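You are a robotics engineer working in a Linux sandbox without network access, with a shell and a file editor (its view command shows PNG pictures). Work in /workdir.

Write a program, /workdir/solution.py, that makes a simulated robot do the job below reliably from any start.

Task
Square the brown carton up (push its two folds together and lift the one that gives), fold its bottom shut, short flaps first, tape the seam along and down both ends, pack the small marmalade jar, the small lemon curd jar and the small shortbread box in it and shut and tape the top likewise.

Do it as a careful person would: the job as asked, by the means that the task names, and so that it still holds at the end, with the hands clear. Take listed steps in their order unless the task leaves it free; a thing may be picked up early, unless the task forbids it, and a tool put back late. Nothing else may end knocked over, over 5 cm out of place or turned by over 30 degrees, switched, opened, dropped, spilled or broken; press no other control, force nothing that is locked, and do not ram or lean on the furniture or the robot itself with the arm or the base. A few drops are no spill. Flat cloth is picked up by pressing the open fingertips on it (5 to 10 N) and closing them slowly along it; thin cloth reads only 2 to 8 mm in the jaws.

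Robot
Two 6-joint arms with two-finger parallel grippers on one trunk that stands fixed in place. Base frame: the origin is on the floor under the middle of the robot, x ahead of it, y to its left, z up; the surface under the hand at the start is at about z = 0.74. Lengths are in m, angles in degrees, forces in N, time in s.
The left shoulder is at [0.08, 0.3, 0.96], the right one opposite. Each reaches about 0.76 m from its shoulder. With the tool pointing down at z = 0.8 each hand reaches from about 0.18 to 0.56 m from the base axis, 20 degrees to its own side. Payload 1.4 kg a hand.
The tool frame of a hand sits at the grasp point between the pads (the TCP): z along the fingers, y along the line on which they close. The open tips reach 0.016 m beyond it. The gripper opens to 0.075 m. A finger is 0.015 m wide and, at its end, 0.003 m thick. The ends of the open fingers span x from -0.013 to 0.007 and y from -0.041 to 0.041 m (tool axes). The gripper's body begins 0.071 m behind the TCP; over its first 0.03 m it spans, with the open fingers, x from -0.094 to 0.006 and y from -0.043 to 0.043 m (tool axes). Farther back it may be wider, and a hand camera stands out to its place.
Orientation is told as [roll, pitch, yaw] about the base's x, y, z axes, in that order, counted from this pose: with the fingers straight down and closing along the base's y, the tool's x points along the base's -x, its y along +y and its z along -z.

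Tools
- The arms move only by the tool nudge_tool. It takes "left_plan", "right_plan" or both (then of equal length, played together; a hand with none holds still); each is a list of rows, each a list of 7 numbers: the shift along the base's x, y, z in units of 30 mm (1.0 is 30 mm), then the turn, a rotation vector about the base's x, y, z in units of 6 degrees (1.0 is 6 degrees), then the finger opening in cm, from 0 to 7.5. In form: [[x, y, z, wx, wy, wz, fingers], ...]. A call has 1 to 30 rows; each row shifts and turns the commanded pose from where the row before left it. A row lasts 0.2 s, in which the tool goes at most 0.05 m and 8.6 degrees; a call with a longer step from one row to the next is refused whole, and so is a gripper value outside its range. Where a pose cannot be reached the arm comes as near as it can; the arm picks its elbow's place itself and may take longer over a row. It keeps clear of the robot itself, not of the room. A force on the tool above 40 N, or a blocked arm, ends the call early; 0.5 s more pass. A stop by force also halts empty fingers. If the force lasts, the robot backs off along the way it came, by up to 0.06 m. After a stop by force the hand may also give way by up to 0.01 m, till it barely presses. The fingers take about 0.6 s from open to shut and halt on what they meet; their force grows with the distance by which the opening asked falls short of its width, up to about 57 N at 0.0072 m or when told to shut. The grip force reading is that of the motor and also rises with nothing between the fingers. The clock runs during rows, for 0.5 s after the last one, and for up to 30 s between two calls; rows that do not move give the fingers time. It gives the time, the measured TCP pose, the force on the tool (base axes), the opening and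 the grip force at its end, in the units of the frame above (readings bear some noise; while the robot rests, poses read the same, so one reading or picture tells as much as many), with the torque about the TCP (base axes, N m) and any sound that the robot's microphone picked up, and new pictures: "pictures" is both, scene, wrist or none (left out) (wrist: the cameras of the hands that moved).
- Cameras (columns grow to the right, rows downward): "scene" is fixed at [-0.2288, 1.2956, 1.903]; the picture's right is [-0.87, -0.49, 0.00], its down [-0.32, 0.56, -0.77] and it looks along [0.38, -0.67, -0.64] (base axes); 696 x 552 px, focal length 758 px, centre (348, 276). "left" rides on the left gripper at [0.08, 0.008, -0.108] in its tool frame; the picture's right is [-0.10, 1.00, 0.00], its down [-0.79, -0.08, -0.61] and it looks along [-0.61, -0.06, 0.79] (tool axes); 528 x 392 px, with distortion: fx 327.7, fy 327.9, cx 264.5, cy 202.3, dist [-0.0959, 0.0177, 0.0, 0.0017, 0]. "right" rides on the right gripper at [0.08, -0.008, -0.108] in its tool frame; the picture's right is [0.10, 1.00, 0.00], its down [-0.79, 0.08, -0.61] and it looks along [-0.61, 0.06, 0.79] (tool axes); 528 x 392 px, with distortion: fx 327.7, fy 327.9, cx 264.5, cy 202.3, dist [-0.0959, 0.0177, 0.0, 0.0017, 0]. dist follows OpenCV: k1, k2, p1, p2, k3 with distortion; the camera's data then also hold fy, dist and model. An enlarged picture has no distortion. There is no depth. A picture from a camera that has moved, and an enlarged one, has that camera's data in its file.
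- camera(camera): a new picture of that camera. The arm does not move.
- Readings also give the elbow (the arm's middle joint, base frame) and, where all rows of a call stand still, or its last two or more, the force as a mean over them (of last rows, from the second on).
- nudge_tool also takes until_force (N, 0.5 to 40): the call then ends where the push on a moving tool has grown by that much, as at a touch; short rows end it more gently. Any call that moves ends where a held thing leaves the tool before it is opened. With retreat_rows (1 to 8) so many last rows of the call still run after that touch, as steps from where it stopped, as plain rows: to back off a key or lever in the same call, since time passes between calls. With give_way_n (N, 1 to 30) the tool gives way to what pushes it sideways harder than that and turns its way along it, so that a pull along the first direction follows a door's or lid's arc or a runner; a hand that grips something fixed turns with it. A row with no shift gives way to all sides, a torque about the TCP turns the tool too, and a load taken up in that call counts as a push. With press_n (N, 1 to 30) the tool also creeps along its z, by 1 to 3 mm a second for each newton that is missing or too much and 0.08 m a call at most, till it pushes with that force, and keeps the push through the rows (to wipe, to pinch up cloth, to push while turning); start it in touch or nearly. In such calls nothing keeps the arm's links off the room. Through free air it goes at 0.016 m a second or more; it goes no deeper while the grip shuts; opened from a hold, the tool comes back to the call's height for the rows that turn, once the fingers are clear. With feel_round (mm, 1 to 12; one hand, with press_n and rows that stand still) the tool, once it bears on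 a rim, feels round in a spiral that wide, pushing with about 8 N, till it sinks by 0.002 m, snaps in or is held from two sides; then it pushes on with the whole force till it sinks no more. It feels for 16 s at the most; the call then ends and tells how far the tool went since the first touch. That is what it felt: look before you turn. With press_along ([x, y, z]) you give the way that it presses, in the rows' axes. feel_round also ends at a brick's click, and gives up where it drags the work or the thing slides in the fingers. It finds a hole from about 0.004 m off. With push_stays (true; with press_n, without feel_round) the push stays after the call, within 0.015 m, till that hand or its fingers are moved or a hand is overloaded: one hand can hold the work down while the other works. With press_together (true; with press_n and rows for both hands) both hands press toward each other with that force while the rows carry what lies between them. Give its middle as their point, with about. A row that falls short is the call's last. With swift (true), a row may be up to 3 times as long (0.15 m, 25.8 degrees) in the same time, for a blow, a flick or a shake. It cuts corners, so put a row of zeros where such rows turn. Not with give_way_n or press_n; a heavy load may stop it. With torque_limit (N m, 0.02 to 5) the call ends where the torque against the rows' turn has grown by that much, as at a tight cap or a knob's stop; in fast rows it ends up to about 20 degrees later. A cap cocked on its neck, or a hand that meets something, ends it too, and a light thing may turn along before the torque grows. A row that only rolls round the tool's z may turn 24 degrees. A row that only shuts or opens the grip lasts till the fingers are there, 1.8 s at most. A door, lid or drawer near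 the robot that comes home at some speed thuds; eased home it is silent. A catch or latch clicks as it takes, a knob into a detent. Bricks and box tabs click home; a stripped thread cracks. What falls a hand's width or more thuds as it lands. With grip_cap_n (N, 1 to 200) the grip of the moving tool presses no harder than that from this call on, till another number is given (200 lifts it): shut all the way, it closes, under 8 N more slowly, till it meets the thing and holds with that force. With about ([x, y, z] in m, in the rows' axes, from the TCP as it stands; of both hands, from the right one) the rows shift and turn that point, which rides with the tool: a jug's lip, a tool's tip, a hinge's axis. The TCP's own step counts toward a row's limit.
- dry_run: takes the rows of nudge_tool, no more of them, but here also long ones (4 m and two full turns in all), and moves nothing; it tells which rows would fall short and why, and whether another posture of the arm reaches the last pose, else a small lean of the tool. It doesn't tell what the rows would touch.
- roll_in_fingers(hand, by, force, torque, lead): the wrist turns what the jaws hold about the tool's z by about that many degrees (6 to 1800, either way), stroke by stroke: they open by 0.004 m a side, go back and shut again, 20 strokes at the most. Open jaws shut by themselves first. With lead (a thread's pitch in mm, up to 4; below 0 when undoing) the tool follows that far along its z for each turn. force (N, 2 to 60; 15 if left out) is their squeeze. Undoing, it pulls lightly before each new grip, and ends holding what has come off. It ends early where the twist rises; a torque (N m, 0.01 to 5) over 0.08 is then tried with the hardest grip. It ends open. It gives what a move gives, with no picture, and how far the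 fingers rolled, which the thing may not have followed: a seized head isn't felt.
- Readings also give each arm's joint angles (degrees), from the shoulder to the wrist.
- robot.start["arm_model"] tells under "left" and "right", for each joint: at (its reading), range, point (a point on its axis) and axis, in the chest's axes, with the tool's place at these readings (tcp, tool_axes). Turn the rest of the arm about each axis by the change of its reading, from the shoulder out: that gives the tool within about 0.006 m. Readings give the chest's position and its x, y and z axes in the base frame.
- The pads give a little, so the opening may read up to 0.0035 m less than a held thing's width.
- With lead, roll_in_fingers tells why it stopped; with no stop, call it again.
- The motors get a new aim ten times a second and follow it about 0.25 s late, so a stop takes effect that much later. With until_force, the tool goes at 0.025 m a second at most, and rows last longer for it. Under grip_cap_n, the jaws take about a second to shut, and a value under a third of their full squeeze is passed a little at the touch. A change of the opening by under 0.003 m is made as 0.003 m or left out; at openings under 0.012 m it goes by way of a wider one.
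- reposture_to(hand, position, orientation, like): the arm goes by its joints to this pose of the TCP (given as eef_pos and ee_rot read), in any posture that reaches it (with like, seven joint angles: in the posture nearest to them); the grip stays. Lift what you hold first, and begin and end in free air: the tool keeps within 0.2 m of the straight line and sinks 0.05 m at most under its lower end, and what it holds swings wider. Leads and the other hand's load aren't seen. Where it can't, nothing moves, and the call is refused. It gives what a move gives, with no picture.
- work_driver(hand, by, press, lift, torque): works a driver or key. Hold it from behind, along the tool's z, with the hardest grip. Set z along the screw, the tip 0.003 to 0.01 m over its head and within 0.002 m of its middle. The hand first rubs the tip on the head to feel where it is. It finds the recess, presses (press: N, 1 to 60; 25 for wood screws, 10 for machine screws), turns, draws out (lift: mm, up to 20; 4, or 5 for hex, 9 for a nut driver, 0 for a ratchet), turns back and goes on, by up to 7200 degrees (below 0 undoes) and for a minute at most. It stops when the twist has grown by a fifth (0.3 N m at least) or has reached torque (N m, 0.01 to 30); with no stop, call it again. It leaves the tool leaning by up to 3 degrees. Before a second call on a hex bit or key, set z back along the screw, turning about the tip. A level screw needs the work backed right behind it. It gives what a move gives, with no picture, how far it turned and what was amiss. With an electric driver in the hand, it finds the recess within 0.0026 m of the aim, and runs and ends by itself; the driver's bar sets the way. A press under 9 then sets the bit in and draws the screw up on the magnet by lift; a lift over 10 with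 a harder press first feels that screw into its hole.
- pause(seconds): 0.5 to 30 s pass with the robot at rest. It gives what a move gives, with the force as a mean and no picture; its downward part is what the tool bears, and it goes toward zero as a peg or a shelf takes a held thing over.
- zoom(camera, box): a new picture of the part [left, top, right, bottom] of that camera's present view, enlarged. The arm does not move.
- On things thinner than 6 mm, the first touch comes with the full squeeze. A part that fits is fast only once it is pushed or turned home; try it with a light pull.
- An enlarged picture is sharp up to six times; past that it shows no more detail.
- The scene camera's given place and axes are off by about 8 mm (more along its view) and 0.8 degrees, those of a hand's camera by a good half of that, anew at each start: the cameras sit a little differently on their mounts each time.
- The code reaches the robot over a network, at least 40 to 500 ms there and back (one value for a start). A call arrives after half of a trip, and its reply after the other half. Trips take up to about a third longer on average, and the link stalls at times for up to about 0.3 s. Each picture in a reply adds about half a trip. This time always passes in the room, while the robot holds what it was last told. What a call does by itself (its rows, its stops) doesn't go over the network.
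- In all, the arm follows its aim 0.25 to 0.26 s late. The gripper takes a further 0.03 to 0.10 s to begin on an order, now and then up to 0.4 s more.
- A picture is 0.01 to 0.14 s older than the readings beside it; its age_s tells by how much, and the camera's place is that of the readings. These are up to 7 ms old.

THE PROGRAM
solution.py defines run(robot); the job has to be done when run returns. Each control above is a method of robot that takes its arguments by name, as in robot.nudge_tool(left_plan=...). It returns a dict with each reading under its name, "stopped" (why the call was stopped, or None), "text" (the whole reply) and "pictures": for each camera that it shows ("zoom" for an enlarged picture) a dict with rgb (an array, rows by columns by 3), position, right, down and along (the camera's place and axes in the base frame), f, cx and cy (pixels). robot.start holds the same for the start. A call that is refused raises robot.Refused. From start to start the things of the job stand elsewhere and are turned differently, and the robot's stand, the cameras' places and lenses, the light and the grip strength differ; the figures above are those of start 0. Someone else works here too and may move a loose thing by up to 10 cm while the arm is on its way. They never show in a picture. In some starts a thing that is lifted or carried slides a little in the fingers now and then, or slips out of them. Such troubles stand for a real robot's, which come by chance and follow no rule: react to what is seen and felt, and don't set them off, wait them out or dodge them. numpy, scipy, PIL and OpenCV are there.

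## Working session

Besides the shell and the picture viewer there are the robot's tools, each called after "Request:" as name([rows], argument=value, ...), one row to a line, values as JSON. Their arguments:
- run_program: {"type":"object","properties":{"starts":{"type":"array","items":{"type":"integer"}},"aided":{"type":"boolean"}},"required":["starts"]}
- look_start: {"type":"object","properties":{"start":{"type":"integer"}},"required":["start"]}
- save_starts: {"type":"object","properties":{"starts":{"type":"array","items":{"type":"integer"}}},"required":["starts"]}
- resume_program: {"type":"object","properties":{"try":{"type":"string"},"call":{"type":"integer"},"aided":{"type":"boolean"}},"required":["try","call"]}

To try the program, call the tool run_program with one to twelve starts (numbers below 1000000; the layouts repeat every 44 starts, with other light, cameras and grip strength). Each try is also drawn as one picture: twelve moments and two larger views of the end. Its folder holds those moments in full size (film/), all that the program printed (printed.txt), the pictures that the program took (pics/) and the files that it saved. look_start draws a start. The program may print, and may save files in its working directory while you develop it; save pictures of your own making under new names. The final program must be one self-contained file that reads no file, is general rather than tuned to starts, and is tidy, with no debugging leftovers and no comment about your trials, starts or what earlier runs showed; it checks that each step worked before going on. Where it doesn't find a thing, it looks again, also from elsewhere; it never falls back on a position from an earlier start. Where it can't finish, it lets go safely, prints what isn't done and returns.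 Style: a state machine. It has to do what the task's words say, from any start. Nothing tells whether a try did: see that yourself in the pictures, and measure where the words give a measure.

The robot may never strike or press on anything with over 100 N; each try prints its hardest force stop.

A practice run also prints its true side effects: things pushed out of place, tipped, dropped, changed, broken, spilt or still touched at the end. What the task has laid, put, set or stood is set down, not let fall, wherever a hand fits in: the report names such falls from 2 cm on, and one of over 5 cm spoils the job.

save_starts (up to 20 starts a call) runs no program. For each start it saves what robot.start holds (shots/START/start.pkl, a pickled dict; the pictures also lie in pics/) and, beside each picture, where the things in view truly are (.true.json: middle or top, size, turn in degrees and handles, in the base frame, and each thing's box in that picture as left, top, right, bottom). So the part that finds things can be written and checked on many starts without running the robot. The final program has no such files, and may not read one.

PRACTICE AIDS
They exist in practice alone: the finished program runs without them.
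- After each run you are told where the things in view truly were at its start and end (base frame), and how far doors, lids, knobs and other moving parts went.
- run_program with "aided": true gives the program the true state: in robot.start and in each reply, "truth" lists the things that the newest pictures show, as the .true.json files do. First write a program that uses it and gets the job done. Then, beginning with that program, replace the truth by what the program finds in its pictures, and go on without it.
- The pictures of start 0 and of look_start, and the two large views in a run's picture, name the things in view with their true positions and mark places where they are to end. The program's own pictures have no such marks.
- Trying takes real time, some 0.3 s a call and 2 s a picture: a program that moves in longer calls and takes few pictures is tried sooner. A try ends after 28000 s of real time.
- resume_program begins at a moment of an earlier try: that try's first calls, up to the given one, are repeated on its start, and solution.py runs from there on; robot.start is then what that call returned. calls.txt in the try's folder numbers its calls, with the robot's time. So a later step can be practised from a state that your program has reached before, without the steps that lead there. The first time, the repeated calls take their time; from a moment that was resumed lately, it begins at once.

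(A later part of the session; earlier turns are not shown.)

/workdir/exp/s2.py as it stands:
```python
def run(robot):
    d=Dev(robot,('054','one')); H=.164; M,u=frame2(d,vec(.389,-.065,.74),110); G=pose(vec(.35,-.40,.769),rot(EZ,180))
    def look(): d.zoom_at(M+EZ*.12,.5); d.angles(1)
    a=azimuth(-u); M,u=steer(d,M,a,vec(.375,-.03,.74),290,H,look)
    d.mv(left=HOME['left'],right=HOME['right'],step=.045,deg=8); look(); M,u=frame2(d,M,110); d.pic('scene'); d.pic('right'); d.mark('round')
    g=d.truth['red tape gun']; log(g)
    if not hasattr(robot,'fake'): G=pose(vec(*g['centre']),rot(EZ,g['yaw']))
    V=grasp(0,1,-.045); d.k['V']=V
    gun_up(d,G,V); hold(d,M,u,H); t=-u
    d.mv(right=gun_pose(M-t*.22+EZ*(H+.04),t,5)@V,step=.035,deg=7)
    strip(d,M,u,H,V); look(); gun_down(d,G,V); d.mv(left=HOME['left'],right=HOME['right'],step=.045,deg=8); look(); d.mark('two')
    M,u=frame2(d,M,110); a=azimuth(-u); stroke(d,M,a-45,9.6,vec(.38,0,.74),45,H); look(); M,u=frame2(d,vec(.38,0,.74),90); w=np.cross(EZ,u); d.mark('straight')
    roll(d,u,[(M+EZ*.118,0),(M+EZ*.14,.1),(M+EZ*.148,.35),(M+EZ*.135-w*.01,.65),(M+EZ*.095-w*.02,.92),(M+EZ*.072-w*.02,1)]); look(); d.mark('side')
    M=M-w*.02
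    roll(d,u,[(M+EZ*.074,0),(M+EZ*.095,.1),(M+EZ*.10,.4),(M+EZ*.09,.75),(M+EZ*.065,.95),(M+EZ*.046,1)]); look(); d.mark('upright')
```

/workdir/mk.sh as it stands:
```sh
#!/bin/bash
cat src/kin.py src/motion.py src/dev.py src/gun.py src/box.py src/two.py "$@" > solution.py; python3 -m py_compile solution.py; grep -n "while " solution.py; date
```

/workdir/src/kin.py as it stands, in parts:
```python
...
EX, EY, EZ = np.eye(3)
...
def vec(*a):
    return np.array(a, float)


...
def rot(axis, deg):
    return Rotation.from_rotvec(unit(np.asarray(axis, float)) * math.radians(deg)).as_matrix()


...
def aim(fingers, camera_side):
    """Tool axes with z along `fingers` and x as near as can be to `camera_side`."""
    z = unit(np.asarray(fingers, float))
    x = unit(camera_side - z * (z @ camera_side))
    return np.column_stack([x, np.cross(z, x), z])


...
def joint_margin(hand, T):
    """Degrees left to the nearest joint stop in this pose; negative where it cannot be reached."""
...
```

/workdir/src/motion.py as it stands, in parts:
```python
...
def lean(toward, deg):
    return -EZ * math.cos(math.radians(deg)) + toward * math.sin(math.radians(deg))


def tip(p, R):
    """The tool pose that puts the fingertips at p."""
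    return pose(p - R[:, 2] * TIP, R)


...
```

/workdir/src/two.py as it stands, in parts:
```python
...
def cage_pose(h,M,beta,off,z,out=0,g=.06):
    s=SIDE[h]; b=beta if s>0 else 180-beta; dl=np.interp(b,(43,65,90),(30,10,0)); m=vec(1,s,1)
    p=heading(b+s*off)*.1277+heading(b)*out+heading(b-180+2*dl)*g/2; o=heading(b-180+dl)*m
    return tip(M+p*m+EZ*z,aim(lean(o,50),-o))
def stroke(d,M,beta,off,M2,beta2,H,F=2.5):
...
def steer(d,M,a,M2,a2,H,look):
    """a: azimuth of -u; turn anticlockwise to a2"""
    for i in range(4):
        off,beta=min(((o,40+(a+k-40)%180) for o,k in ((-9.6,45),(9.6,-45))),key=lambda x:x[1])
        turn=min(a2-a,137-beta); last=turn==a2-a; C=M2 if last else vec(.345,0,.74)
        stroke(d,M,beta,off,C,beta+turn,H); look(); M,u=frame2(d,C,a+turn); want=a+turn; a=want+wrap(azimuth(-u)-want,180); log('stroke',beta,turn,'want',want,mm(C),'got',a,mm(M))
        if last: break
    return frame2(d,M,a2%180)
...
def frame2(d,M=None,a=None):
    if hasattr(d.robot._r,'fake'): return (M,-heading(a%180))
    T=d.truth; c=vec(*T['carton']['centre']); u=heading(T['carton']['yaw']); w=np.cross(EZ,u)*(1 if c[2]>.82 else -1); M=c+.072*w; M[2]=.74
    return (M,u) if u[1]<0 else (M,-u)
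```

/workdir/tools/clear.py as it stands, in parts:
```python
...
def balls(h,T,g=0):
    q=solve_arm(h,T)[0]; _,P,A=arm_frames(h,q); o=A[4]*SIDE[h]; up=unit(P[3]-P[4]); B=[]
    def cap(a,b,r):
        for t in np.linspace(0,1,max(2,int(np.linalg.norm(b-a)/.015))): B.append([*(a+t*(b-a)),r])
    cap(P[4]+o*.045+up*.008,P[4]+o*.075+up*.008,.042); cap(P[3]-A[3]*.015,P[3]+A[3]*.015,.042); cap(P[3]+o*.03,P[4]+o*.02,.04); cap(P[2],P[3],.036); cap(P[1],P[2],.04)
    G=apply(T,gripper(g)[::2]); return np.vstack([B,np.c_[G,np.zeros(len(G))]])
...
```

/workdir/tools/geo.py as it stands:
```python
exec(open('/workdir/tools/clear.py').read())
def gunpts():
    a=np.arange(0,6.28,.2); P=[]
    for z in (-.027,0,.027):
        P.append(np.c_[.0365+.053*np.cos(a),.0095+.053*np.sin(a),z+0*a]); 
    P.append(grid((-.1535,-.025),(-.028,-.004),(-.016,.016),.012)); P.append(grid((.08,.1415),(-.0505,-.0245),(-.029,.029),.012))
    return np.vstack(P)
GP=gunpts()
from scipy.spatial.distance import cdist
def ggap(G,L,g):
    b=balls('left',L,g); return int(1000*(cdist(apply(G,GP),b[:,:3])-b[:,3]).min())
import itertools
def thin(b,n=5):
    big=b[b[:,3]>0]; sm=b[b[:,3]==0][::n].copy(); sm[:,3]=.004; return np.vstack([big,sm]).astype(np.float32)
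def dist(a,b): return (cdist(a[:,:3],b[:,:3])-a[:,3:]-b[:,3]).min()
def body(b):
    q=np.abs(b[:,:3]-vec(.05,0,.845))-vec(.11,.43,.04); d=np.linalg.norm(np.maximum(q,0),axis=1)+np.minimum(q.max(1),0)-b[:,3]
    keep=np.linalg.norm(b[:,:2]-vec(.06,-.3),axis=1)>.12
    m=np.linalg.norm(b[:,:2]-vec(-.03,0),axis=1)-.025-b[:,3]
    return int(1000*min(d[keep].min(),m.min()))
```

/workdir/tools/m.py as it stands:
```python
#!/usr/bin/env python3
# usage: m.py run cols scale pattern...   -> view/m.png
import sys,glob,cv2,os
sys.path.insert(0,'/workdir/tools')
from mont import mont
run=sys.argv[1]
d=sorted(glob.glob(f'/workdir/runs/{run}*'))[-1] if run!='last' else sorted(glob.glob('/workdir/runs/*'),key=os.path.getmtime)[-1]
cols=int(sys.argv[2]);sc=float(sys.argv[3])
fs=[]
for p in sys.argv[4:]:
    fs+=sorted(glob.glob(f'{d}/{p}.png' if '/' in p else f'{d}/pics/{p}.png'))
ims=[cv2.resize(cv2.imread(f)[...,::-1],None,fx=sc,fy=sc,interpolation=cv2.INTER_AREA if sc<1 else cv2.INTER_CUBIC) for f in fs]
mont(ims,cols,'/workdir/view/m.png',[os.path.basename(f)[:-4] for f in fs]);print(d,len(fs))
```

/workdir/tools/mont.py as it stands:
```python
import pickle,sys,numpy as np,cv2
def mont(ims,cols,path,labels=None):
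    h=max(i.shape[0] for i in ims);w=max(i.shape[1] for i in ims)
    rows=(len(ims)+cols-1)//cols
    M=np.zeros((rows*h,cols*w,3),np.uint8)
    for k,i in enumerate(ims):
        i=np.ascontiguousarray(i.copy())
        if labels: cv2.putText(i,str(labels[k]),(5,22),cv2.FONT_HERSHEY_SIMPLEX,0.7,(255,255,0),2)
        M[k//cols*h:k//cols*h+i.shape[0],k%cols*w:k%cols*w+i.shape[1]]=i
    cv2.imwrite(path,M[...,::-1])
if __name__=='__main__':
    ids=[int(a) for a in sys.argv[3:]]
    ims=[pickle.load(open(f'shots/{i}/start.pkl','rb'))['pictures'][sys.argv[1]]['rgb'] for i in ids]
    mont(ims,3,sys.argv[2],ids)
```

```bash
cd /workdir && cat > tools/steer.py <<'E'
exec(open('/workdir/tools/geo.py').read())
hd=lambda a: rot(EZ,a)@EX
def cage(M,beta,off,z,psi,lam,g=.06,out=0):
    c=M+hd(beta+off)*(.1277)+hd(beta)*out+EZ*z; dl=psi-(beta-180); o=hd(psi)
    return tip(c+hd(beta-180+2*dl)*g/2,aim(lean(o,lam),-o))
for H in (.164,.095):
 for M in (vec(.345,0,.74),vec(.36,0,.74)):
  print(H,M)
  for beta in (43,65,90,115,137):
    best=[]
    for dl,lam in itertools.product(range(-30,31,10),(38,44,50,56)):
        psi=beta-180+dl; m=[];b=[]
        for off in (-9.6,9.6):
            for T in cage(M,beta,off,H-.04,psi,lam,out=.016),cage(M,beta,off,H+.02,psi,lam,out=.016):
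                m.append(joint_margin('left',T))
                if m[-1]>0: b.append(body(thin(balls('left',T,.06))*vec(1,-1,1,1)))
        if min(m)>0: best.append((int(min(m)),min(b),dl,lam))
    best.sort(key=lambda b:-(min(b[0],b[1]*.6,12)-abs(b[2])*.1)); print('  ',beta,best[:5])
E
python3 tools/steer.py
```

```text
0.164 [0.345 0.    0.74 ]
   43 [(10, 137, 30, 44), (10, 136, 30, 50), (10, 121, 30, 56), (9, 138, 30, 38)]
   65 [(20, 178, 10, 38), (20, 179, 10, 44), (20, 181, 10, 50), (18, 182, 10, 56), (10, 169, 0, 38)]
   90 [(39, 115, 0, 38), (42, 113, 0, 44), (40, 112, 0, 50), (33, 111, 0, 56), (30, 109, -10, 38)]
   115 [(30, 33, 0, 38), (24, 22, 0, 44), (19, 20, 0, 50), (13, 20, 0, 56), (32, 45, -10, 38)]
   137 [(28, 22, 0, 38), (28, 22, -10, 38), (28, 22, 10, 38), (28, 22, 20, 38), (28, 19, -20, 38)]
0.164 [0.36 0.   0.74]
   43 [(6, 117, 30, 50), (5, 117, 30, 44), (5, 114, 30, 56), (4, 117, 30, 38)]
   65 [(17, 184, 10, 38), (17, 182, 10, 44), (17, 166, 10, 50), (16, 163, 10, 56), (27, 201, 20, 38)]
   90 [(37, 129, 0, 38), (40, 128, 0, 44), (39, 127, 0, 50), (33, 126, 0, 56), (29, 124, -10, 38)]
   115 [(33, 45, 0, 38), (27, 37, 0, 44), (21, 35, 0, 50), (16, 35, 0, 56), (34, 59, -10, 38)]
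   137 [(30, 22, 0, 38), (30, 22, -10, 38), (30, 22, 10, 38), (30, 22, -20, 38), (30, 22, 20, 38)]
0.095 [0.345 0.    0.74 ]
   43 [(14, 113, 20, 38), (12, 109, 20, 44), (24, 118, 30, 38), (25, 117, 30, 44), (24, 115, 30, 50)]
   65 [(20, 154, 0, 38), (16, 144, 0, 44), (32, 165, 10, 38), (29, 163, 10, 44), (25, 160, 10, 50)]
   90 [(40, 111, 0, 38), (38, 111, 0, 44), (36, 111, 0, 50), (33, 111, 0, 56), (40, 99, -10, 38)]
   115 [(22, 22, 0, 38), (16, 21, 0, 44), (23, 38, -10, 38), (18, 37, -10, 44), (13, 36, -10, 50)]
   137 [(19, -15, -30, 38), (13, -16, -30, 44), (8, -17, -30, 50), (3, -17, -30, 56), (8, -23, -20, 50)]
0.095 [0.36 0.   0.74]
   43 [(21, 112, 30, 38), (21, 111, 30, 44), (21, 109, 30, 50), (19, 105, 30, 56), (9, 106, 20, 38)]
   65 [(19, 143, 0, 38), (15, 139, 0, 44), (31, 160, 10, 38), (28, 158, 10, 44), (24, 142, 10, 50)]
   90 [(44, 126, 0, 38), (41, 126, 0, 44), (39, 126, 0, 50), (33, 126, 0, 56), (38, 114, -10, 38)]
   115 [(25, 37, 0, 38), (19, 36, 0, 44), (14, 35, 0, 50), (26, 53, -10, 38), (21, 52, -10, 44)]
   137 [(22, 0, -30, 38), (16, -1, -30, 44), (10, -2, -30, 50), (5, -2, -30, 56), (22, -15, -20, 38)]
```

```bash
cd /workdir && sed -i 's/dl=np.interp(b,(43,65,90),(30,10,0))/dl=np.interp(b,(43,65,90,137),(30,12,0,-20))/; s/return tip(M+p\*m+EZ\*z,aim(lean(o,50),-o))/return tip(M+p*m+EZ*z,aim(lean(o,41),-o))/' src/two.py && sed -i 's/stroke(d,M,a-45,9.6,vec(.38,0,.74),45,H)/stroke(d,M,a-45,9.6,vec(.35,0,.74),45,H)/' exp/s2.py && ./mk.sh exp/s2.py && python3 tools/fake.py
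```

```text
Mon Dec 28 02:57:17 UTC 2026
end t 136
```

Request:
resume_program(try="054", call=154, aided=true)

```text
refused: try: one of 043_start17, 044_start17, 045_start17, 046_start17, 047_start17, 048_start17, 049_start17, 050_start17, 051_start17, 052_start17, 053_start17, 054_start17
```

```bash
cd /workdir && ./L | cut -c1-220
```

```text
   >> 209.4 None ['heard: rip']
touch 209.4/7 r tip=[ 440 -169 1037] e=[-1  1  5] de=[ 1 -1  0] F=[10 -4 -1] w=21.8
   roller [-107    3  113] p 4
   >> 211.4 None ['heard: rip']
up 211.4/10 r tip=[ 436 -157 1073] e=[-2  5 -1] de=[1 0 0] F=[  5  -5 -11] w=21.8
   roller [-102    1  147] p 7
   >> 217.2 None ['heard: rip, rip']
-60 217.2/18 r tip=[ 396  -41 1085] e=[0 5 1] de=[2 0 1] F=[-2 -7 -1] w=21.8
   roller [-48   5 167] p 28
   >> 231.3 None ['heard: rip, rip, rip, rip, rip']
end 231.3/35 r tip=[ 331  133 1065] e=[ 1 -2  3] de=[ 2  0 -1] F=[  1 -12  -3] w=21.8
   roller [ 94   1 168] p 43
drop 234.0/39 r tip=[ 321  163 1028] e=[ 0  3 12] de=[ 5  0 -1] F=[0 1 1] w=21.8
   roller [132   3 126] p 40
25 235.4/41 r tip=[ 342  115 1047] e=[3 6 5] de=[ 2 -1 -1] F=[ 1 12 -2] w=21.8
   roller [131   8 126] p 23
10 236.7/42 r tip=[ 357   67 1054] e=[1 3 7] de=[ 1  0 -1] F=[ 3 10  0] w=21.8
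   roller [127   5 128] p 9
   >> 238.0 None ['heard: snap']
-5 238.0/44 r tip=[ 374   21 1050] e=[ 1  2 10] de=[ 1 -1 -1] F=[ 3  8 -2] w=21.8
   roller [126   6 132] p -6
   truth: bb=90 bw=92 fb=90 ft=1 lb=90 lt=0 lw=88 rw=88 | carton [321 -90 856] y-70.0 t90 | pe gun [ 355 -402  769] y179.0 t0
MARK one call 154
clamp 261.8/68 l tip=[350  44 877] e=[3 0 2] de=[ 0 -1  1] F=[-7  9  0] w=0.0
clamp 261.8/68 r tip=[ 422 -153  871] e=[ 5 -2 -4] de=[-1  0 -1] F=[10 -9 -1] w=0.0
turned 265.0/72 l tip=[428  63 885] e=[-17  -9  10] de=[-3  3 -1] F=[-14   0   1] w=0.0
turned 265.0/72 r tip=[312 -61 905] e=[17 12 30] de=[ 4 -5  0] F=[ 7  1 -1] w=0.0
   truth: bb=90 bw=92 fb=90 ft=1 lb=90 lt=0 lw=88 | carton [369 -23 856] y-117.0 t90 | pe gun [ 355 -402  769] y179.0 t0
a 134.0
clamp 271.7/79 l tip=[339  37 908] e=[ 20 -16  33] de=[-5 -7  0] F=[-3  4  0] w=0.0
clamp 271.7/79 r tip=[420 -41 904] e=[-2 12 29] de=[5 0 1] F=[ 9 -4  7] w=0.0
turned 275.7/83 l tip=[401  38 887] e=[-22 -13  12] de=[-3  3 -3] F=[-10   1   0] w=0.0
turned 275.7/83 r tip=[334 -41 903] e=[17 10 28] de=[ 3 -5  0] F=[ 6  3 -2] w=0.0
   truth: bb=90 bw=92 fb=90 ft=-0 lb=90 lt=0 lw=88 rt=-0 | carton [380 -22 856] y-133.0 t90 | pe gun [ 355 -402  769] y179.0 t0
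a 134.0
clamp 282.5/90 l tip=[319  61 910] e=[ 21 -13  35] de=[-4 -7  0] F=[-4  6  0] w=0.0
clamp 282.5/90 r tip=[441 -61 903] e=[-2 14 28] de=[6 0 0] F=[ 9 -4  6] w=0.0
turned 284.5/92 l tip=[346  55 898] e=[  8 -14  23] de=[-3 -4 -2] F=[-8  1  0] w=0.0
turned 284.5/92 r tip=[ 395 -104  903] e=[-7 25 28] de=[8 0 3] F=[6 0 6] w=0.0
   truth: bb=90 bw=92 fb=90 ft=-0 lb=90 lw=88 rb=90 rt=-0 rw=88 | carton [336 -21 856] y-133.0 t90 | pe gun [ 355 -402  769] y179.0 t0
MARK round call 173
{'name': 'red tape gun', 'centre': [0.355, -0.402, 0.769], 'size': [0.307, 0.125, 0.058], 'yaw': 179.0, 'tilt': 0, 'foot_top_z': [0.74, 0.798], 'handles': [[0.449, -0.386, 0.769]]}
touch 317.2/127 r tip=[ 421 -131 1043] e=[-4 18  6] de=[5 0 4] F=[-7 -6 -4] w=21.8
   roller [-79   5 116] p 0
up 319.3/130 r tip=[ 413 -115 1085] e=[-9 24  8] de=[7 0 6] F=[  3  -2 -12] w=21.8
   roller [-66   3 157] p 1
-60 325.0/136 r tip=[ 384  -22 1049] e=[  0   0 -39] de=[-3  4  0] F=[ -2 -10  -5] w=21.8
   roller [-63 -16 133] p 31
end 338.7/153 r tip=[ 326  164 1041] e=[  2   2 -25] de=[2 2 0] F=[ -1 -12  -4] w=21.8
   roller [ 98  -2 140] p 43
drop 341.4/156 r tip=[ 318  183 1021] e=[ 2 -5  3] de=[ 1  0 -1] F=[ 1 -1  0] w=21.8
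   roller [114   1 122] p 44
25 343.1/158 r tip=[ 335  136 1043] e=[ 2  0 -3] de=[1 0 0] F=[ 1  9 -6] w=21.8
   roller [122   2 119] p 25
10 344.6/160 r tip=[ 351   89 1054] e=[3 0 2] de=[ 2  0 -1] F=[ 2 10 -4] w=21.8
   roller [125   5 124] p 9
-5 345.8/162 r tip=[ 367   41 1047] e=[ 4 -1  2] de=[ 1 -1 -1] F=[ 3  9 -5] w=21.8
   roller [122   7 125] p -6
   truth: bb=90 fb=90 ft=0 lb=90 lw=88 | carton [196 242 850] y-110.0 t87 | pe gun [ 459 -312 1096] y-96.0 t88
   truth: bb=90 bt=0 bw=92 fb=90 ft=0 lb=90 lw=88 rb=90 rt=-0 rw=88 | carton [195 242 850] y-109.0 t87 | pe gun [ 356 -405  769] y178.0 t0
MARK two call 205
clamp 369.7/188 l tip=[389  56 931] e=[ 51 -13  56] de=[ -3 -18   0] F=[-2  6  9] w=0.0
clamp 369.7/188 r tip=[ 397 -120  874] e=[-5  9 -1] de=[1 1 1] F=[ 8 -2 -2] w=0.0
turned 371.2/190 l tip=[380  91 883] e=[  0 -13   8] de=[-3 -3 -3] F=[-8 -2  0] w=0.0
turned 371.2/190 r tip=[375 -90 883] e=[-5 14  8] de=[3 0 3] F=[ 7 -2 -3] w=0.0
   truth: bb=90 bt=6 bw=92 fb=90 ft=-0 lb=90 lw=88 rt=1 rw=88 | carton [312 217 885] y-81.0 t180 | pe gun [ 356 -405  769] y178.0 t0
clamp 379.6/198 l tip=[404  75 915] e=[ 24 -29  57] de=[ -5 -15  -4] F=[-4  5 15] w=54.4
clamp 379.6/198 r tip=[375 -87 869] e=[-5 17 11] de=[ 2 -1  3] F=[-3 -2  2] w=55.1
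rolled 384.5/202 l tip=[365  72 863] e=[  5 -32  51] de=[-10   7   7] F=[-10  -2  14] w=56.1
rolled 384.5/202 r tip=[367 -82 824] e=[ 7 22 12] de=[ 5 -1 -1] F=[-10   2   2] w=55.1
   truth: bb=90 bt=6 bw=92 fb=90 ft=-0 lb=90 lt=1 lw=88 rt=1 rw=88 | carton [315 148 887] y-75.0 t179
   truth: bb=90 bt=6 bw=92 fb=90 ft=-0 lb=90 lt=2 lw=88 rt=1 rw=88 | carton [295 184 885] y-75.0 t180 | pe gun [ 356 -405  769] y178.0 t0
MARK side call 218
   >> 391.6 stopped in row 7 (left hand): the force on the tool passed its limit at 46 N (the readings are from after the stop); the commanded pose is now the measured one ['stopped in row 7 (left hand): the force on the
CUT 391.6/212 l tip=[367  86 911] e=[0 0 0] de=[0 0 0] F=[ 2 -5 -1] w=54.7
CUT 391.6/212 r tip=[ 354 -131  813] e=[0 0 0] de=[0 0 0] F=[-1  3 -5] w=55.1
   truth: bb=90 bt=6 bw=91 fb=90 ft=-0 lb=90 lt=1 lw=89 rt=1 rw=89 | carton [323 154 885] y-72.0 t180
```

Request:
resume_program(try="054_start17", call=154, aided=true)

```text
start 17: the program crashed; ended at 389 s after 64 calls; force stops 1, the hardest at 41 N; side effects: gr carton back bottom is still touched; gr carton front bottom is still touched; picture: runs/055_start17/film.png
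truly, at the start (base frame, m): brown carton middle [0.421, 0.073, 0.742], turned -95.0 degrees; small marmalade jar middle [0.397, 0.376, 0.771], turned 36.0 degrees; brown carton inside top [0.382, 0.076, 0.813], turned -95.0 degrees; small lemon curd jar middle [0.524, 0.442, 0.771], turned 104.0 degrees; small shortbread box middle [0.574, -0.13, 0.76], turned 68.0 degrees; brown carton back bottom flap middle [0.329, -0.06, 0.751], turned to 0.0 degrees (shut 90.0, open 0.0); brown carton left bottom flap middle [0.346, 0.109, 0.748], turned to 0.0 degrees (shut 90.0, open 0.0); brown carton back wall middle [0.41, -0.067, 0.751], turned to 178.0 degrees (shut 90.0, open 0.0); brown carton front bottom flap middle [0.34, 0.079, 0.742], turned to 0.0 degrees (shut 90.0, open 0.0); brown carton left wall middle [0.424, 0.103, 0.748], turned to 2.0 degrees (shut 90.0, open 0.0); brown carton back top flap middle [0.491, -0.073, 0.751], turned to 0.0 degrees (shut 90.0, open 0.0); brown carton left top flap middle [0.501, 0.097, 0.748], turned to 0.0 degrees (shut 90.0, open 0.0); brown carton front top flap middle [0.502, 0.066, 0.742], turned to 0.0 degrees (shut 90.0, open 0.0); red tape gun middle [0.532, -0.289, 0.769], turned 3.0 degrees
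truly, at the end (base frame, m): brown carton middle [0.506, 0.183, 0.869], turned 75.0 degrees; small marmalade jar middle [0.397, 0.376, 0.771], turned 36.0 degrees; brown carton inside top [0.432, 0.202, 0.899], turned 75.0 degrees; small lemon curd jar middle [0.524, 0.442, 0.771], turned 104.0 degrees; small shortbread box middle [0.574, -0.13, 0.76], turned 68.0 degrees; brown carton left bottom flap middle [0.417, 0.14, 0.902], turned to 89.8 degrees (shut 90.0, open 0.0); brown carton left wall middle [0.412, 0.104, 0.86], turned to 88.4 degrees (shut 90.0, open 0.0); brown carton back bottom flap middle [0.398, 0.215, 0.901], turned to 90.1 degrees (shut 90.0, open 0.0); brown carton front bottom flap middle [0.466, 0.194, 0.91], turned to 90.1 degrees (shut 90.0, open 0.0); brown carton back wall middle [0.369, 0.223, 0.851], turned to 91.6 degrees (shut 90.0, open 0.0); brown carton left top flap middle [0.422, 0.103, 0.783], turned to 1.5 degrees (shut 90.0, open 0.0); brown carton right bottom flap middle [0.448, 0.269, 0.902], turned to 89.8 degrees (shut 90.0, open 0.0); brown carton back top flap middle [0.388, 0.218, 0.773], turned to 15.9 degrees (shut 90.0, open 0.0); brown carton front top flap middle [0.517, 0.18, 0.789], turned to -1.3 degrees (shut 90.0, open 0.0); brown carton right wall middle [0.463, 0.302, 0.86], turned to 88.4 degrees (shut 90.0, open 0.0); brown carton right top flap middle [0.473, 0.3, 0.783], turned to -1.5 degrees (shut 90.0, open 0.0)
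truly, parts that move: brown carton back bottom flap turns from 90 (shut) to 0 (open) degrees: 0 at the start, 0 to 90.3 on the way, 90.1 at the end; brown carton left bottom flap turns from 90 (shut) to 0 (open) degrees: 0 at the start, 0 to 90.2 on the way, 89.8 at the end; brown carton back wall turns from 90 (shut) to 0 (open) degrees: 178 at the start, 91.6 to 178 on the way, 91.6 at the end; brown carton front bottom flap turns from 90 (shut) to 0 (open) degrees: 0 at the start, 0 to 90.3 on the way, 90.1 at the end; brown carton left wall turns from 90 (shut) to 0 (open) degrees: 2 at the start, 2 to 88.4 on the way, 88.4 at the end; brown carton back top flap turns from 90 (shut) to 0 (open) degrees: 0 at the start, -6 to 15.9 on the way, 15.9 at the end; brown carton left top flap turns from 90 (shut) to 0 (open) degrees: 0 at the start, 0 to 1.5 on the way, 1.5 at the end; brown carton front top flap turns from 90 (shut) to 0 (open) degrees: 0 at the start, -2.2 to 2.7 on the way, -1.3 at the end
Traceback (most recent call last):
  File "solution.py", line 578, in run
    roll(d,u,[(M+EZ*.118,0),(M+EZ*.14,.1),(M+EZ*.148,.35),(M+EZ*.135-w*.01,.65),(M+EZ*.095-w*.02,.92),(M+EZ*.072-w*.02,1)]); look(); d.mark('side')
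    ~~~~^^^^^^^^^^^^^^^^^^^^^^^^^^^^^^^^^^^^^^^^^^^^^^^^^^^^^^^^^^^^^^^^^^^^^^^^^^^^^^^^^^^^^^^^^^^^^^^^^^^^^^^^^^^^^^^^^^^
  File "solution.py", line 536, in roll
    go([S(c,k,0,F) for c,k in cs[1:]],step=.012,deg=5); d.show('rolled'); d.zoom_at(c1,.45); d.angles()
    ~~^^^^^^^^^^^^^^^^^^^^^^^^^^^^^^^^^^^^^^^^^^^^^^^^
  File "solution.py", line 532, in go
    def go(L,**k): return d.mv(left=[x['left'] for x in L],right=[x['right'] for x in L],**k)
                          ~~~~^^^^^^^^^^^^^^^^^^^^^^^^^^^^^^^^^^^^^^^^^^^^^^^^^^^^^^^^^^^^^^^
  File "solution.py", line 418, in mv
    self.show("CUT"); self.pic("scene"); self.angles(); raise Trouble("cut")
                                                        ^^^^^^^^^^^^^^^^^^^^
<run_path>.Trouble: cut
```

```bash
cd /workdir && ./L | cut -c1-200
```

```text
clamp 261.7/153 l tip=[422  35 892] e=[-1  6 28] de=[-2  0  2] F=[ 4 10 13] w=59.8
clamp 261.7/153 r tip=[ 362 -169  861] e=[  5 -11  -3] de=[-2  0 -3] F=[-7 -8  0] w=59.8
turned 265.2/159 l tip=[269  35 888] e=[27 -5 24] de=[-3 -7  2] F=[ 1  4 12] w=59.5
turned 265.2/159 r tip=[482 -60 866] e=[ 23 -19   2] de=[-1 -4 -2] F=[-6 -9 -2] w=59.5
   truth: bb=90 bt=-1 bw=92 fb=90 ft=1 lb=90 lt=-0 lw=88 rb=90 rt=-0 rw=88 | carton [397 -77 856] y16.0 t90
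stroke 64.99999999999999 72.00000000000001 want 182.0 [345   0 740] got 182.0 [345   0 740]
clamp 271.9/171 l tip=[437  15 901] e=[-15 -33  37] de=[-8  2 -1] F=[ 8 -1 13] w=59.5
clamp 271.9/171 r tip=[255 -43 871] e=[8 5 7] de=[ 1 -2 -1] F=[-10  -7   0] w=59.5
turned 275.9/179 l tip=[278  58 873] e=[  7 -14   9] de=[-3 -4 -1] F=[ 7 -4 -1] w=59.5
turned 275.9/179 r tip=[422 -64 871] e=[-7  9  7] de=[2 1 0] F=[-11  -4  -1] w=59.8
   truth: bb=90 bt=-0 bw=92 fb=90 ft=-0 lb=90 lt=-0 lw=88 rb=90 rt=-0 rw=88 | carton [483  46 856] y86.0 t90
stroke 47.0 90.0 want 272.0 [345   0 740] got 272.0 [345   0 740]
clamp 282.3/191 l tip=[406  39 902] e=[-15 -38  38] de=[-11   2  -1] F=[ 6  0 13] w=59.5
clamp 282.3/191 r tip=[295 -63 879] e=[17 14 15] de=[ 3 -4 -1] F=[-2 -5 -1] w=59.8
turned 284.2/195 l tip=[402  24 903] e=[ -7 -39  39] de=[-11   0  -2] F=[ 6 -1 12] w=59.5
turned 284.2/195 r tip=[ 353 -112  873] e=[10 11  9] de=[ 3 -3  0] F=[-8  1 -1] w=59.8
   truth: bb=90 bt=1 bw=92 fb=90 ft=-2 lb=90 lt=-0 lw=88 rb=90 rt=-0 rw=88 | carton [481  41 856] y86.0 t90
stroke 47.0 18.0 want 290.0 [375 -30 740] got 290.0 [375 -30 740]
   truth: bb=90 bt=1 bw=92 fb=90 lb=90 lt=-0 lw=88 rb=90 rt=-0 rw=88 | carton [481  41 856] y86.0 t90 | pe gun [ 356 -404  769] y179.0 t0
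MARK round call 174
{'name': 'red tape gun', 'centre': [0.356, -0.404, 0.769], 'size': [0.307, 0.125, 0.058], 'yaw': 179.0, 'tilt': 0, 'foot_top_z': [0.74, 0.798], 'handles': [[0.449, -0.388, 0.769]]}
touch 318.3/272 r tip=[ 426 -128 1034] e=[-8 19 -3] de=[4 2 4] F=[-7 -4 -5] w=21.8
   roller [-77  -5 108] p 0
up 320.4/279 r tip=[ 419 -113 1083] e=[-12  25   5] de=[7 1 6] F=[  2  -2 -12] w=21.8
   roller [-65  -2 155] p 1
-60 326.1/292 r tip=[ 383  -19 1057] e=[ -6   3 -31] de=[0 4 1] F=[-4 -9 -6] w=21.8
   roller [-51 -16 138] p 28
end 340.1/326 r tip=[ 324  159 1049] e=[  1  -2 -17] de=[ 3  2 -1] F=[  0 -12  -4] w=21.8
   roller [ 98  -3 146] p 41
drop 342.9/332 r tip=[ 312  180 1060] e=[-1 -6 42] de=[ 3 -2 -1] F=[-1  0  6] w=21.8
   roller [118   4 159] p 43
25 344.6/337 r tip=[ 337  126 1084] e=[ 5 -7 39] de=[ 3 -3 -2] F=[-1  6  2] w=21.8
   roller [119  13 158] p 23
10 346.1/340 r tip=[ 353   81 1087] e=[ 4 -7 36] de=[ 5 -3 -2] F=[1 7 0] w=21.8
   roller [125  18 157] p 7
-5 347.3/343 r tip=[ 367   43 1058] e=[ 1  2 13] de=[ 2 -2 -1] F=[ 2 10 -6] w=21.8
   roller [127  10 136] p -7
   truth: bb=90 bt=-0 bw=92 rb=90 rw=88 | carton [489 182 856] y67.0 t90 | pe gun [ 475 -308 1106] y-90.0 t88
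   truth: bb=90 bt=-0 bw=92 fb=90 lb=90 lw=88 rb=90 rt=-0 rw=88 | carton [489 182 856] y67.0 t90 | pe gun [ 360 -408  769] y179.0 t0
MARK two call 207
clamp 372.1/389 l tip=[405  59 865] e=[-4 -4  1] de=[-1  0  0] F=[7 0 3] w=59.5
clamp 372.1/389 r tip=[ 356 -114  873] e=[13  9  9] de=[ 2 -4  0] F=[-6 -4  0] w=59.8
turned 374.1/392 l tip=[408  65 866] e=[-22  -9   2] de=[-1  5 -1] F=[-13   0   5] w=59.5
turned 374.1/392 r tip=[297 -59 882] e=[17 15 18] de=[ 4 -5  1] F=[6 2 2] w=59.8
   truth: bb=90 bt=-0 bw=92 fb=90 lb=90 lw=88 rb=90 rt=-0 rw=88 | carton [531 196 856] y68.0 t90 | pe gun [ 360 -408  769] y179.0 t0
MARK straight call 213
clamp 383.8/409 l tip=[406  92 900] e=[ 26 -12  42] de=[ -1 -14  -2] F=[-4  4  9] w=54.4
clamp 383.8/409 r tip=[375 -86 870] e=[-5 18 12] de=[ 2 -2  4] F=[-4 -4  2] w=54.7
   >> 388.4 stopped in row 20 (left hand): the force on the tool passed its limit at 41 N (the readings are from after the stop); the commanded pose is now the measured one ['stopped in row 20 (left h
CUT 388.4/418 l tip=[373  86 913] e=[0 0 0] de=[0 0 0] F=[10  3  7] w=54.4
CUT 388.4/418 r tip=[365 -81 844] e=[0 0 0] de=[0 0 0] F=[ 9 -2 -2] w=54.7
   truth: bb=90 bt=16 bw=92 fb=90 lb=90 lt=2 lw=88 rb=90 rt=-2 rw=88 | carton [506 183 869] y75.0 t97
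```

```bash
cd /workdir && sed -i "s/heading(b-180+2\*dl)\*g\/2/heading(b-180-dl)*g\/2/; s/hasattr(d.robot._r,'fake')/type(d.robot._r).__name__=='Fake'/" src/two.py && sed -i "s/not hasattr(robot,'fake')/type(robot).__name__!='Fake'/" exp/s2.py && sed -i "s/log('stroke',beta,turn,'want',want,mm(C),'got',a,mm(M))/log('stroke',beta,turn,'want',want,mm(C),'got',a,mm(M)); assert abs(a-want)<20/" src/two.py && ./mk.sh exp/s2.py && python3 tools/fake.py
```

```text
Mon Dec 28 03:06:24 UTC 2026
end t 133
```

Request:
resume_program(try="054_start17", call=154, aided=true)

```text
start 17: the program ran to its end; ended at 412 s after 79 calls; force stops 0; side effects: none; picture: runs/056_start17/film.png
truly, at the start (base frame, m): brown carton middle [0.421, 0.073, 0.742], turned -95.0 degrees; small marmalade jar middle [0.397, 0.376, 0.771], turned 36.0 degrees; brown carton inside top [0.382, 0.076, 0.813], turned -95.0 degrees; small lemon curd jar middle [0.524, 0.442, 0.771], turned 104.0 degrees; small shortbread box middle [0.574, -0.13, 0.76], turned 68.0 degrees; brown carton back bottom flap middle [0.329, -0.06, 0.751], turned to 0.0 degrees (shut 90.0, open 0.0); brown carton left bottom flap middle [0.346, 0.109, 0.748], turned to 0.0 degrees (shut 90.0, open 0.0); brown carton back wall middle [0.41, -0.067, 0.751], turned to 178.0 degrees (shut 90.0, open 0.0); brown carton front bottom flap middle [0.34, 0.079, 0.742], turned to 0.0 degrees (shut 90.0, open 0.0); brown carton left wall middle [0.424, 0.103, 0.748], turned to 2.0 degrees (shut 90.0, open 0.0); brown carton back top flap middle [0.491, -0.073, 0.751], turned to 0.0 degrees (shut 90.0, open 0.0); brown carton left top flap middle [0.501, 0.097, 0.748], turned to 0.0 degrees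 (shut 90.0, open 0.0); brown carton front top flap middle [0.502, 0.066, 0.742], turned to 0.0 degrees (shut 90.0, open 0.0); red tape gun middle [0.532, -0.289, 0.769], turned 3.0 degrees
truly, at the end (base frame, m): brown carton middle [0.56, -0.013, 0.768], turned 72.0 degrees; small marmalade jar middle [0.397, 0.376, 0.771], turned 36.0 degrees; small lemon curd jar middle [0.524, 0.442, 0.771], turned 104.0 degrees; brown carton left top flap middle [0.459, -0.062, 0.86], turned to 1.2 degrees (shut 90.0, open 0.0); brown carton right top flap middle [0.521, 0.124, 0.809], turned to 1.4 degrees (shut 90.0, open 0.0); brown carton back top flap middle [0.491, 0.051, 0.903], turned to 0.2 degrees (shut 90.0, open 0.0); brown carton front top flap middle [0.483, 0.013, 0.766], turned to 1.3 degrees (shut 90.0, open 0.0); brown carton left wall middle [0.533, -0.087, 0.862], turned to 88.3 degrees (shut 90.0, open 0.0); brown carton right wall middle [0.595, 0.1, 0.812], turned to 88.3 degrees (shut 90.0, open 0.0); red tape gun middle [0.347, -0.412, 0.769], turned 178.0 degrees; brown carton back wall middle [0.568, 0.026, 0.906], turned to 91.7 degrees (shut 90.0, open 0.0); brown carton back bottom flap middle [0.61, 0.003, 0.873], turned to 89.9 degrees (shut 90.0, open 0.0); carton leaflet middle [0.8, 0.104, 0.873], turned -92.0 degrees
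truly, parts that move: brown carton back bottom flap turns from 90 (shut) to 0 (open) degrees: 0 at the start, 0 to 90.3 on the way, 89.9 at the end; brown carton left bottom flap turns from 90 (shut) to 0 (open) degrees: 0 at the start, 0 to 90 on the way, 89.8 at the end; brown carton back wall turns from 90 (shut) to 0 (open) degrees: 178 at the start, 91.7 to 178 on the way, 91.7 at the end; brown carton front bottom flap turns from 90 (shut) to 0 (open) degrees: 0 at the start, 0 to 90.3 on the way, 90 at the end; brown carton left wall turns from 90 (shut) to 0 (open) degrees: 2 at the start, 2 to 88.3 on the way, 88.3 at the end; brown carton back top flap turns from 90 (shut) to 0 (open) degrees: 0 at the start, -0.3 to 1.2 on the way, 0.2 at the end; brown carton left top flap turns from 90 (shut) to 0 (open) degrees: 0 at the start, 0 to 3.4 on the way, 1.2 at the end; brown carton front top flap turns from 90 (shut) to 0 (open) degrees: 0 at the start, -0.8 to 1.3 on the way, 1.3 at the end
```

```bash
cd /workdir && ./L | cut -c1-200
```

```text
clamp 261.7/9 l tip=[407  34 864] e=[3 0 0] de=[0 0 0] F=[9 2 0] w=59.5
clamp 261.7/9 r tip=[ 380 -167  865] e=[ 7 -3  1] de=[-1 -1 -2] F=[-7 -6  0] w=59.8
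turned 264.8/15 l tip=[269  65 864] e=[3 7 0] de=[ 1 -1  0] F=[5 0 3] w=59.8
turned 264.8/15 r tip=[419 -71 866] e=[-4 -7  2] de=[-1  1 -1] F=[-8 -6 -1] w=60.2
   truth: bb=90 bt=0 bw=92 fb=90 ft=1 lb=90 lt=0 lw=88 rb=90 rt=-0 rw=88 | carton [350 -75 856] y0.0 t90
stroke 65.0 72.0 want 182.0 [345   0 740] got 180.0 [350  -3 740]
clamp 271.2/25 l tip=[428  60 855] e=[ 2 -2 -9] de=[0 0 0] F=[13  2 -1] w=59.8
clamp 271.2/25 r tip=[273 -66 863] e=[ 0 -2 -1] de=[ 0  0 -1] F=[-11  -8  -1] w=59.8
turned 274.1/32 l tip=[300 109 855] e=[ 5 19 -9] de=[4 0 4] F=[ 8  4 -1] w=59.8
turned 274.1/32 r tip=[ 385 -108  860] e=[ -8 -14  -4] de=[-2  2 -1] F=[-7 -7 -1] w=59.8
   truth: bb=90 bt=0 bw=92 fb=90 ft=0 lt=0 lw=88 rb=90 rt=-0 rw=88 | carton [425 -16 856] y82.0 t90 | pe gun [ 356 -404  769] y179.0 t0
stroke 45.0 92.0 want 272.0 [345   0 740] got 262.0 [354  -6 740]
clamp 279.2/43 l tip=[324  91 866] e=[5 1 2] de=[ 0 -1  1] F=[-8  9 -1] w=59.8
clamp 279.2/43 r tip=[ 393 -108  862] e=[ 7 -4 -2] de=[ 0  0 -1] F=[13 -4 -1] w=59.8
turned 280.3/46 l tip=[304  93 866] e=[9 4 2] de=[ 1 -2  1] F=[6 1 1] w=59.8
turned 280.3/46 r tip=[ 389 -101  863] e=[-4 -6 -1] de=[ 0  1 -1] F=[-9 -6 -1] w=59.8
   truth: bb=90 bt=0 bw=92 fb=90 ft=0 lt=0 lw=88 rb=90 rt=-0 rw=88 | carton [424 -10 856] y87.0 t90 | pe gun [ 356 -404  769] y179.0 t0
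stroke 127.0 10.0 want 272.0 [345   0 740] got 267.0 [352  -6 740]
clamp 286.4/59 l tip=[404  87 860] e=[ 2 -1 -4] de=[-1  0  1] F=[10  3  0] w=59.8
clamp 286.4/59 r tip=[303 -97 864] e=[ 2 -2  0] de=[ 0 -1 -1] F=[-7 -8  0] w=59.8
turned 287.9/62 l tip=[398  69 863] e=[ 7  0 -1] de=[ 0 -1  0] F=[11  2  1] w=59.8
turned 287.9/62 r tip=[ 357 -132  863] e=[-1 -3 -1] de=[-1  1 -2] F=[-9 -3 -2] w=59.8
   truth: bb=90 bt=-0 bw=92 fb=90 ft=0 lt=0 lw=88 rb=90 rt=-0 rw=88 | carton [449 -15 856] y107.0 t90 | pe gun [ 356 -404  769] y179.0 t0
stroke 42.0 23.0 want 290.0 [375 -30 740] got 287.0 [380 -36 740]
   truth: bb=90 bt=-0 bw=92 fb=90 lt=0 lw=88 rb=90 rt=-0 rw=88 | carton [449 -15 856] y107.0 t90 | pe gun [ 356 -404  769] y179.0 t0
MARK round call 179
{'name': 'red tape gun', 'centre': [0.356, -0.404, 0.769], 'size': [0.307, 0.125, 0.058], 'yaw': 179.0, 'tilt': 0, 'foot_top_z': [0.74, 0.798], 'handles': [[0.449, -0.388, 0.769]]}
touch 323.2/133 r tip=[ 434 -153 1039] e=[0 3 2] de=[2 0 1] F=[ -7 -10  -4] w=21.8
   roller [-104    3  111] p 3
up 325.3/137 r tip=[ 430 -144 1078] e=[-1  3  1] de=[2 0 1] F=[  3  -5 -12] w=21.8
   roller [-104    2  149] p 6
-60 331.0/152 r tip=[ 401  -52 1062] e=[  7 -24 -26] de=[-6  2 -4] F=[  0 -12  -4] w=21.8
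   roller [-97 -18 151] p 34
end 344.9/185 r tip=[ 341  154 1050] e=[  3  -4 -15] de=[ 3  2 -1] F=[  0 -12  -5] w=21.8
   roller [ 96  -3 148] p 41
drop 347.6/193 r tip=[ 335  177 1038] e=[ 5 -6 19] de=[ 4 -1 -2] F=[1 0 1] w=21.8
   roller [120   5 134] p 41
25 349.2/197 r tip=[ 350  131 1050] e=[4 1 4] de=[ 1  0 -1] F=[ 2 10 -5] w=21.8
   roller [124   6 126] p 24
10 350.7/202 r tip=[ 364   82 1061] e=[ 4 -1  9] de=[ 2 -1 -1] F=[ 3  9 -5] w=21.8
   roller [124   9 131] p 9
-5 352.0/205 r tip=[ 378   35 1053] e=[ 3 -1  8] de=[ 1 -1 -1] F=[ 3 10 -4] w=21.8
   roller [122   8 130] p -6
   truth: bb=90 bw=92 fb=90 rb=90 rt=0 rw=88 | carton [363 237 856] y114.0 t90 | pe gun [ 464 -321 1099] y-94.0 t88
   truth: bb=90 bt=1 bw=92 fb=90 lb=90 lt=0 rb=90 rt=0 rw=88 | pe gun [ 347 -412  769] y178.0 t0
MARK two call 213
clamp 376.0/254 l tip=[307 309 862] e=[ 0  2 -2] de=[1 4 6] F=[6 6 0] w=59.5
clamp 376.0/254 r tip=[290 106 867] e=[ 3 -2  3] de=[ 0 -1 -1] F=[ -4 -10  -1] w=59.8
turned 379.1/261 l tip=[394  98 864] e=[-1  2  0] de=[0 0 0] F=[-10   6  -1] w=59.5
turned 379.1/261 r tip=[315 -93 870] e=[12 -2  6] de=[ 0 -2 -2] F=[ 4  2 -2] w=59.8
   truth: bb=90 bt=1 bw=92 fb=90 ft=-1 lt=0 rb=90 rt=0 rw=88 | carton [431  -4 856] y92.0 t90 | pe gun [ 347 -412  769] y178.0 t0
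MARK straight call 219
clamp 387.6/276 l tip=[361  99 863] e=[6 1 5] de=[ 0 -2  1] F=[-3 13  1] w=54.4
clamp 387.6/276 r tip=[ 368 -111  861] e=[ 5 -1  3] de=[ 0 -2 -1] F=[  2 -11   2] w=54.7
rolled 392.4/289 l tip=[339  98 816] e=[4 1 4] de=[-1 -2 -1] F=[-10   3   1] w=54.7
rolled 392.4/289 r tip=[ 347 -112  808] e=[ 4  0 -4] de=[ 0 -1  0] F=[-8 -5  2] w=54.7
   truth: bb=90 bt=1 bw=92 fb=90 lt=2 rb=90 rt=1 rw=88 | carton [434  -9 856] y93.0 t90
   truth: bb=90 bt=1 bw=92 fb=90 ft=0 lt=1 rb=90 rt=1 rw=88 | carton [434  -9 856] y93.0 t90 | pe gun [ 347 -412  769] y178.0 t0
MARK side call 226
clamp 402.0/308 l tip=[344  97 821] e=[9 0 7] de=[ 0 -2  1] F=[-2 10  5] w=54.7
clamp 402.0/308 r tip=[ 350 -113  819] e=[ 8 -1  5] de=[ 0 -2 -1] F=[  0 -11   0] w=54.7
rolled 407.0/318 l tip=[344  79 803] e=[  8 -18  17] de=[-6 -4  0] F=[-10  -2   4] w=54.4
rolled 407.0/318 r tip=[348 -91 793] e=[ 6 20  7] de=[ 5 -2 -2] F=[-10   2   4] w=54.7
   truth: bb=90 bt=0 bw=92 fb=90 ft=1 lt=1 rb=90 rt=1 rw=88 
   truth: bb=90 bt=0 bw=92 fb=90 ft=1 lt=1 lw=88 rb=90 rt=1 rw=88 | carton [560 -13 768] y72.0 t14 | pe gun [ 347 -412  769] y178.0 t0
MARK upright call 233
```

```bash
cd /workdir && ls runs/056_start17/pics | grep png | tr '\n' ' '; python3 tools/m.py last 4 0.5 '*zoom*.png'
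```

```text
201_zoom.png 207_zoom.png 212_zoom.png 218_zoom.png 220_zoom.png 221_scene.png 222_right.png 252_zoom.png 260_zoom.png 266_zoom.png 272_zoom.png 274_zoom.png 279_zoom.png 281_zoom.png Traceback (most recent call last):
  File "/workdir/tools/m.py", line 13, in <module>
    mont(ims,cols,'/workdir/view/m.png',[os.path.basename(f)[:-4] for f in fs]);print(d,len(fs))
    ~~~~^^^^^^^^^^^^^^^^^^^^^^^^^^^^^^^^^^^^^^^^^^^^^^^^^^^^^^^^^^^^^^^^^^^^^^^
  File "/workdir/tools/mont.py", line 3, in mont
    h=max(i.shape[0] for i in ims);w=max(i.shape[1] for i in ims)
ValueError: max() iterable argument is empty
```

View /workdir/view/m.png

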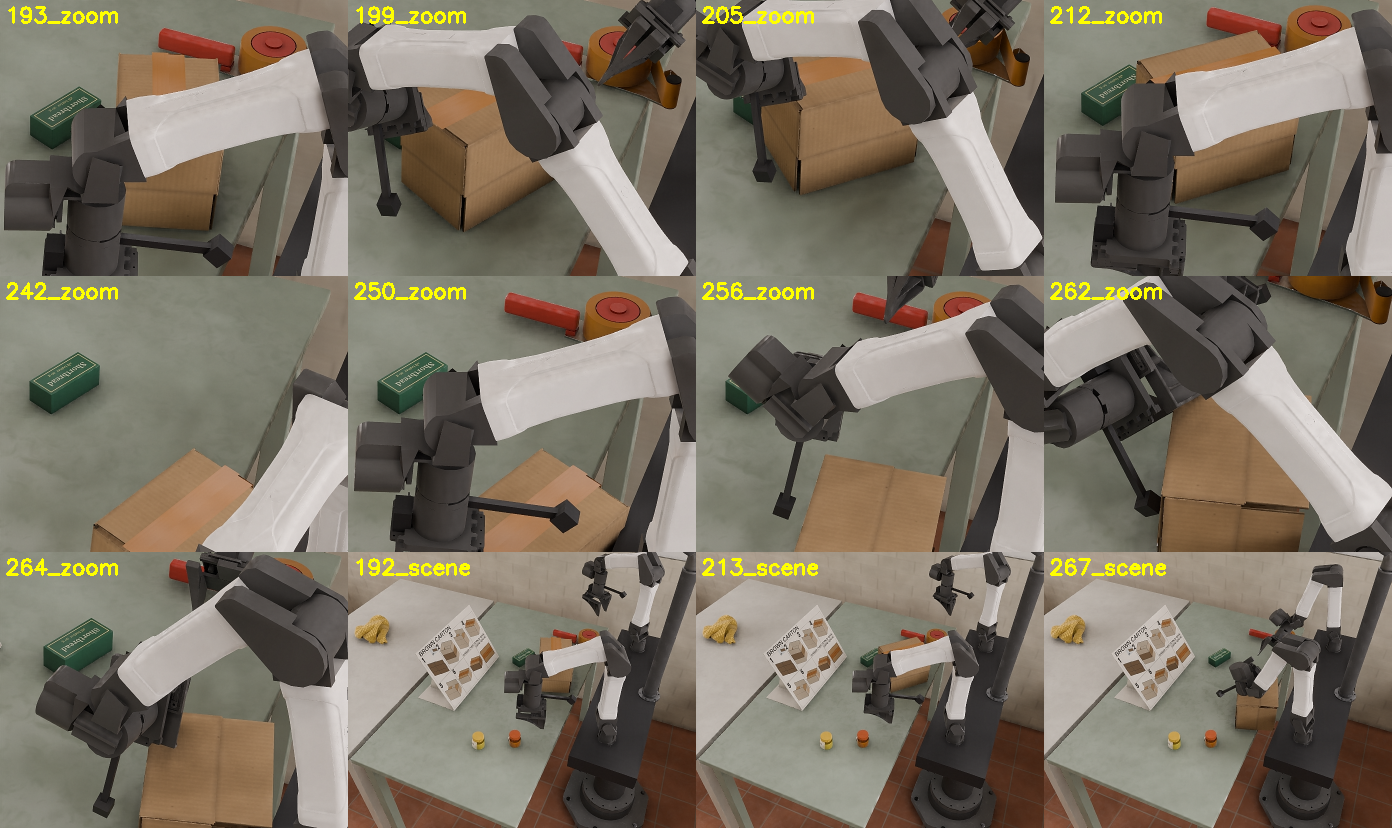

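```bash
cd /workdir && python3 tools/m.py last 4 0.5 '220_zoom' '222_right' '252_zoom' '266_zoom' '272_zoom' '274_zoom' '279_zoom' '281_zoom'; cat tools/m.py; cat runs/056_start17/calls.txt | sed -n '180,200p' | cut -c1-100
```

```text
/workdir/runs/056_start17 8
#!/usr/bin/env python3
# usage: m.py run cols scale pattern...   -> view/m.png
import sys,glob,cv2,os
sys.path.insert(0,'/workdir/tools')
from mont import mont
run=sys.argv[1]
d=sorted(glob.glob(f'/workdir/runs/{run}*'))[-1] if run!='last' else sorted(glob.glob('/workdir/runs/*'),key=os.path.getmtime)[-1]
cols=int(sys.argv[2]);sc=float(sys.argv[3])
fs=[]
for p in sys.argv[4:]:
    fs+=sorted(glob.glob(f'{d}/{p}.png' if '/' in p else f'{d}/pics/{p}.png'))
ims=[cv2.resize(cv2.imread(f)[...,::-1],None,fx=sc,fy=sc,interpolation=cv2.INTER_AREA if sc<1 else cv2.INTER_CUBIC) for f in fs]
mont(ims,cols,'/workdir/view/m.png',[os.path.basename(f)[:-4] for f in fs]);print(d,len(fs))
180 298.9 s nudge_tool
181 299.9 s nudge_tool
182 300.7 s nudge_tool
183 301.6 s nudge_tool
184 302.9 s nudge_tool
185 304.6 s nudge_tool
186 306.9 s nudge_tool
187 310.9 s nudge_tool
188 313.0 s nudge_tool
189 316.7 s nudge_tool
190 318.4 s nudge_tool
191 319.3 s nudge_tool
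192 320.2 s nudge_tool
193 321.1 s nudge_tool
194 323.2 s nudge_tool
195 325.3 s nudge_tool
196 331.0 s nudge_tool
197 335.1 s nudge_tool
198 339.0 s nudge_tool
199 344.9 s nudge_tool
200 347.6 s nudge_tool
```

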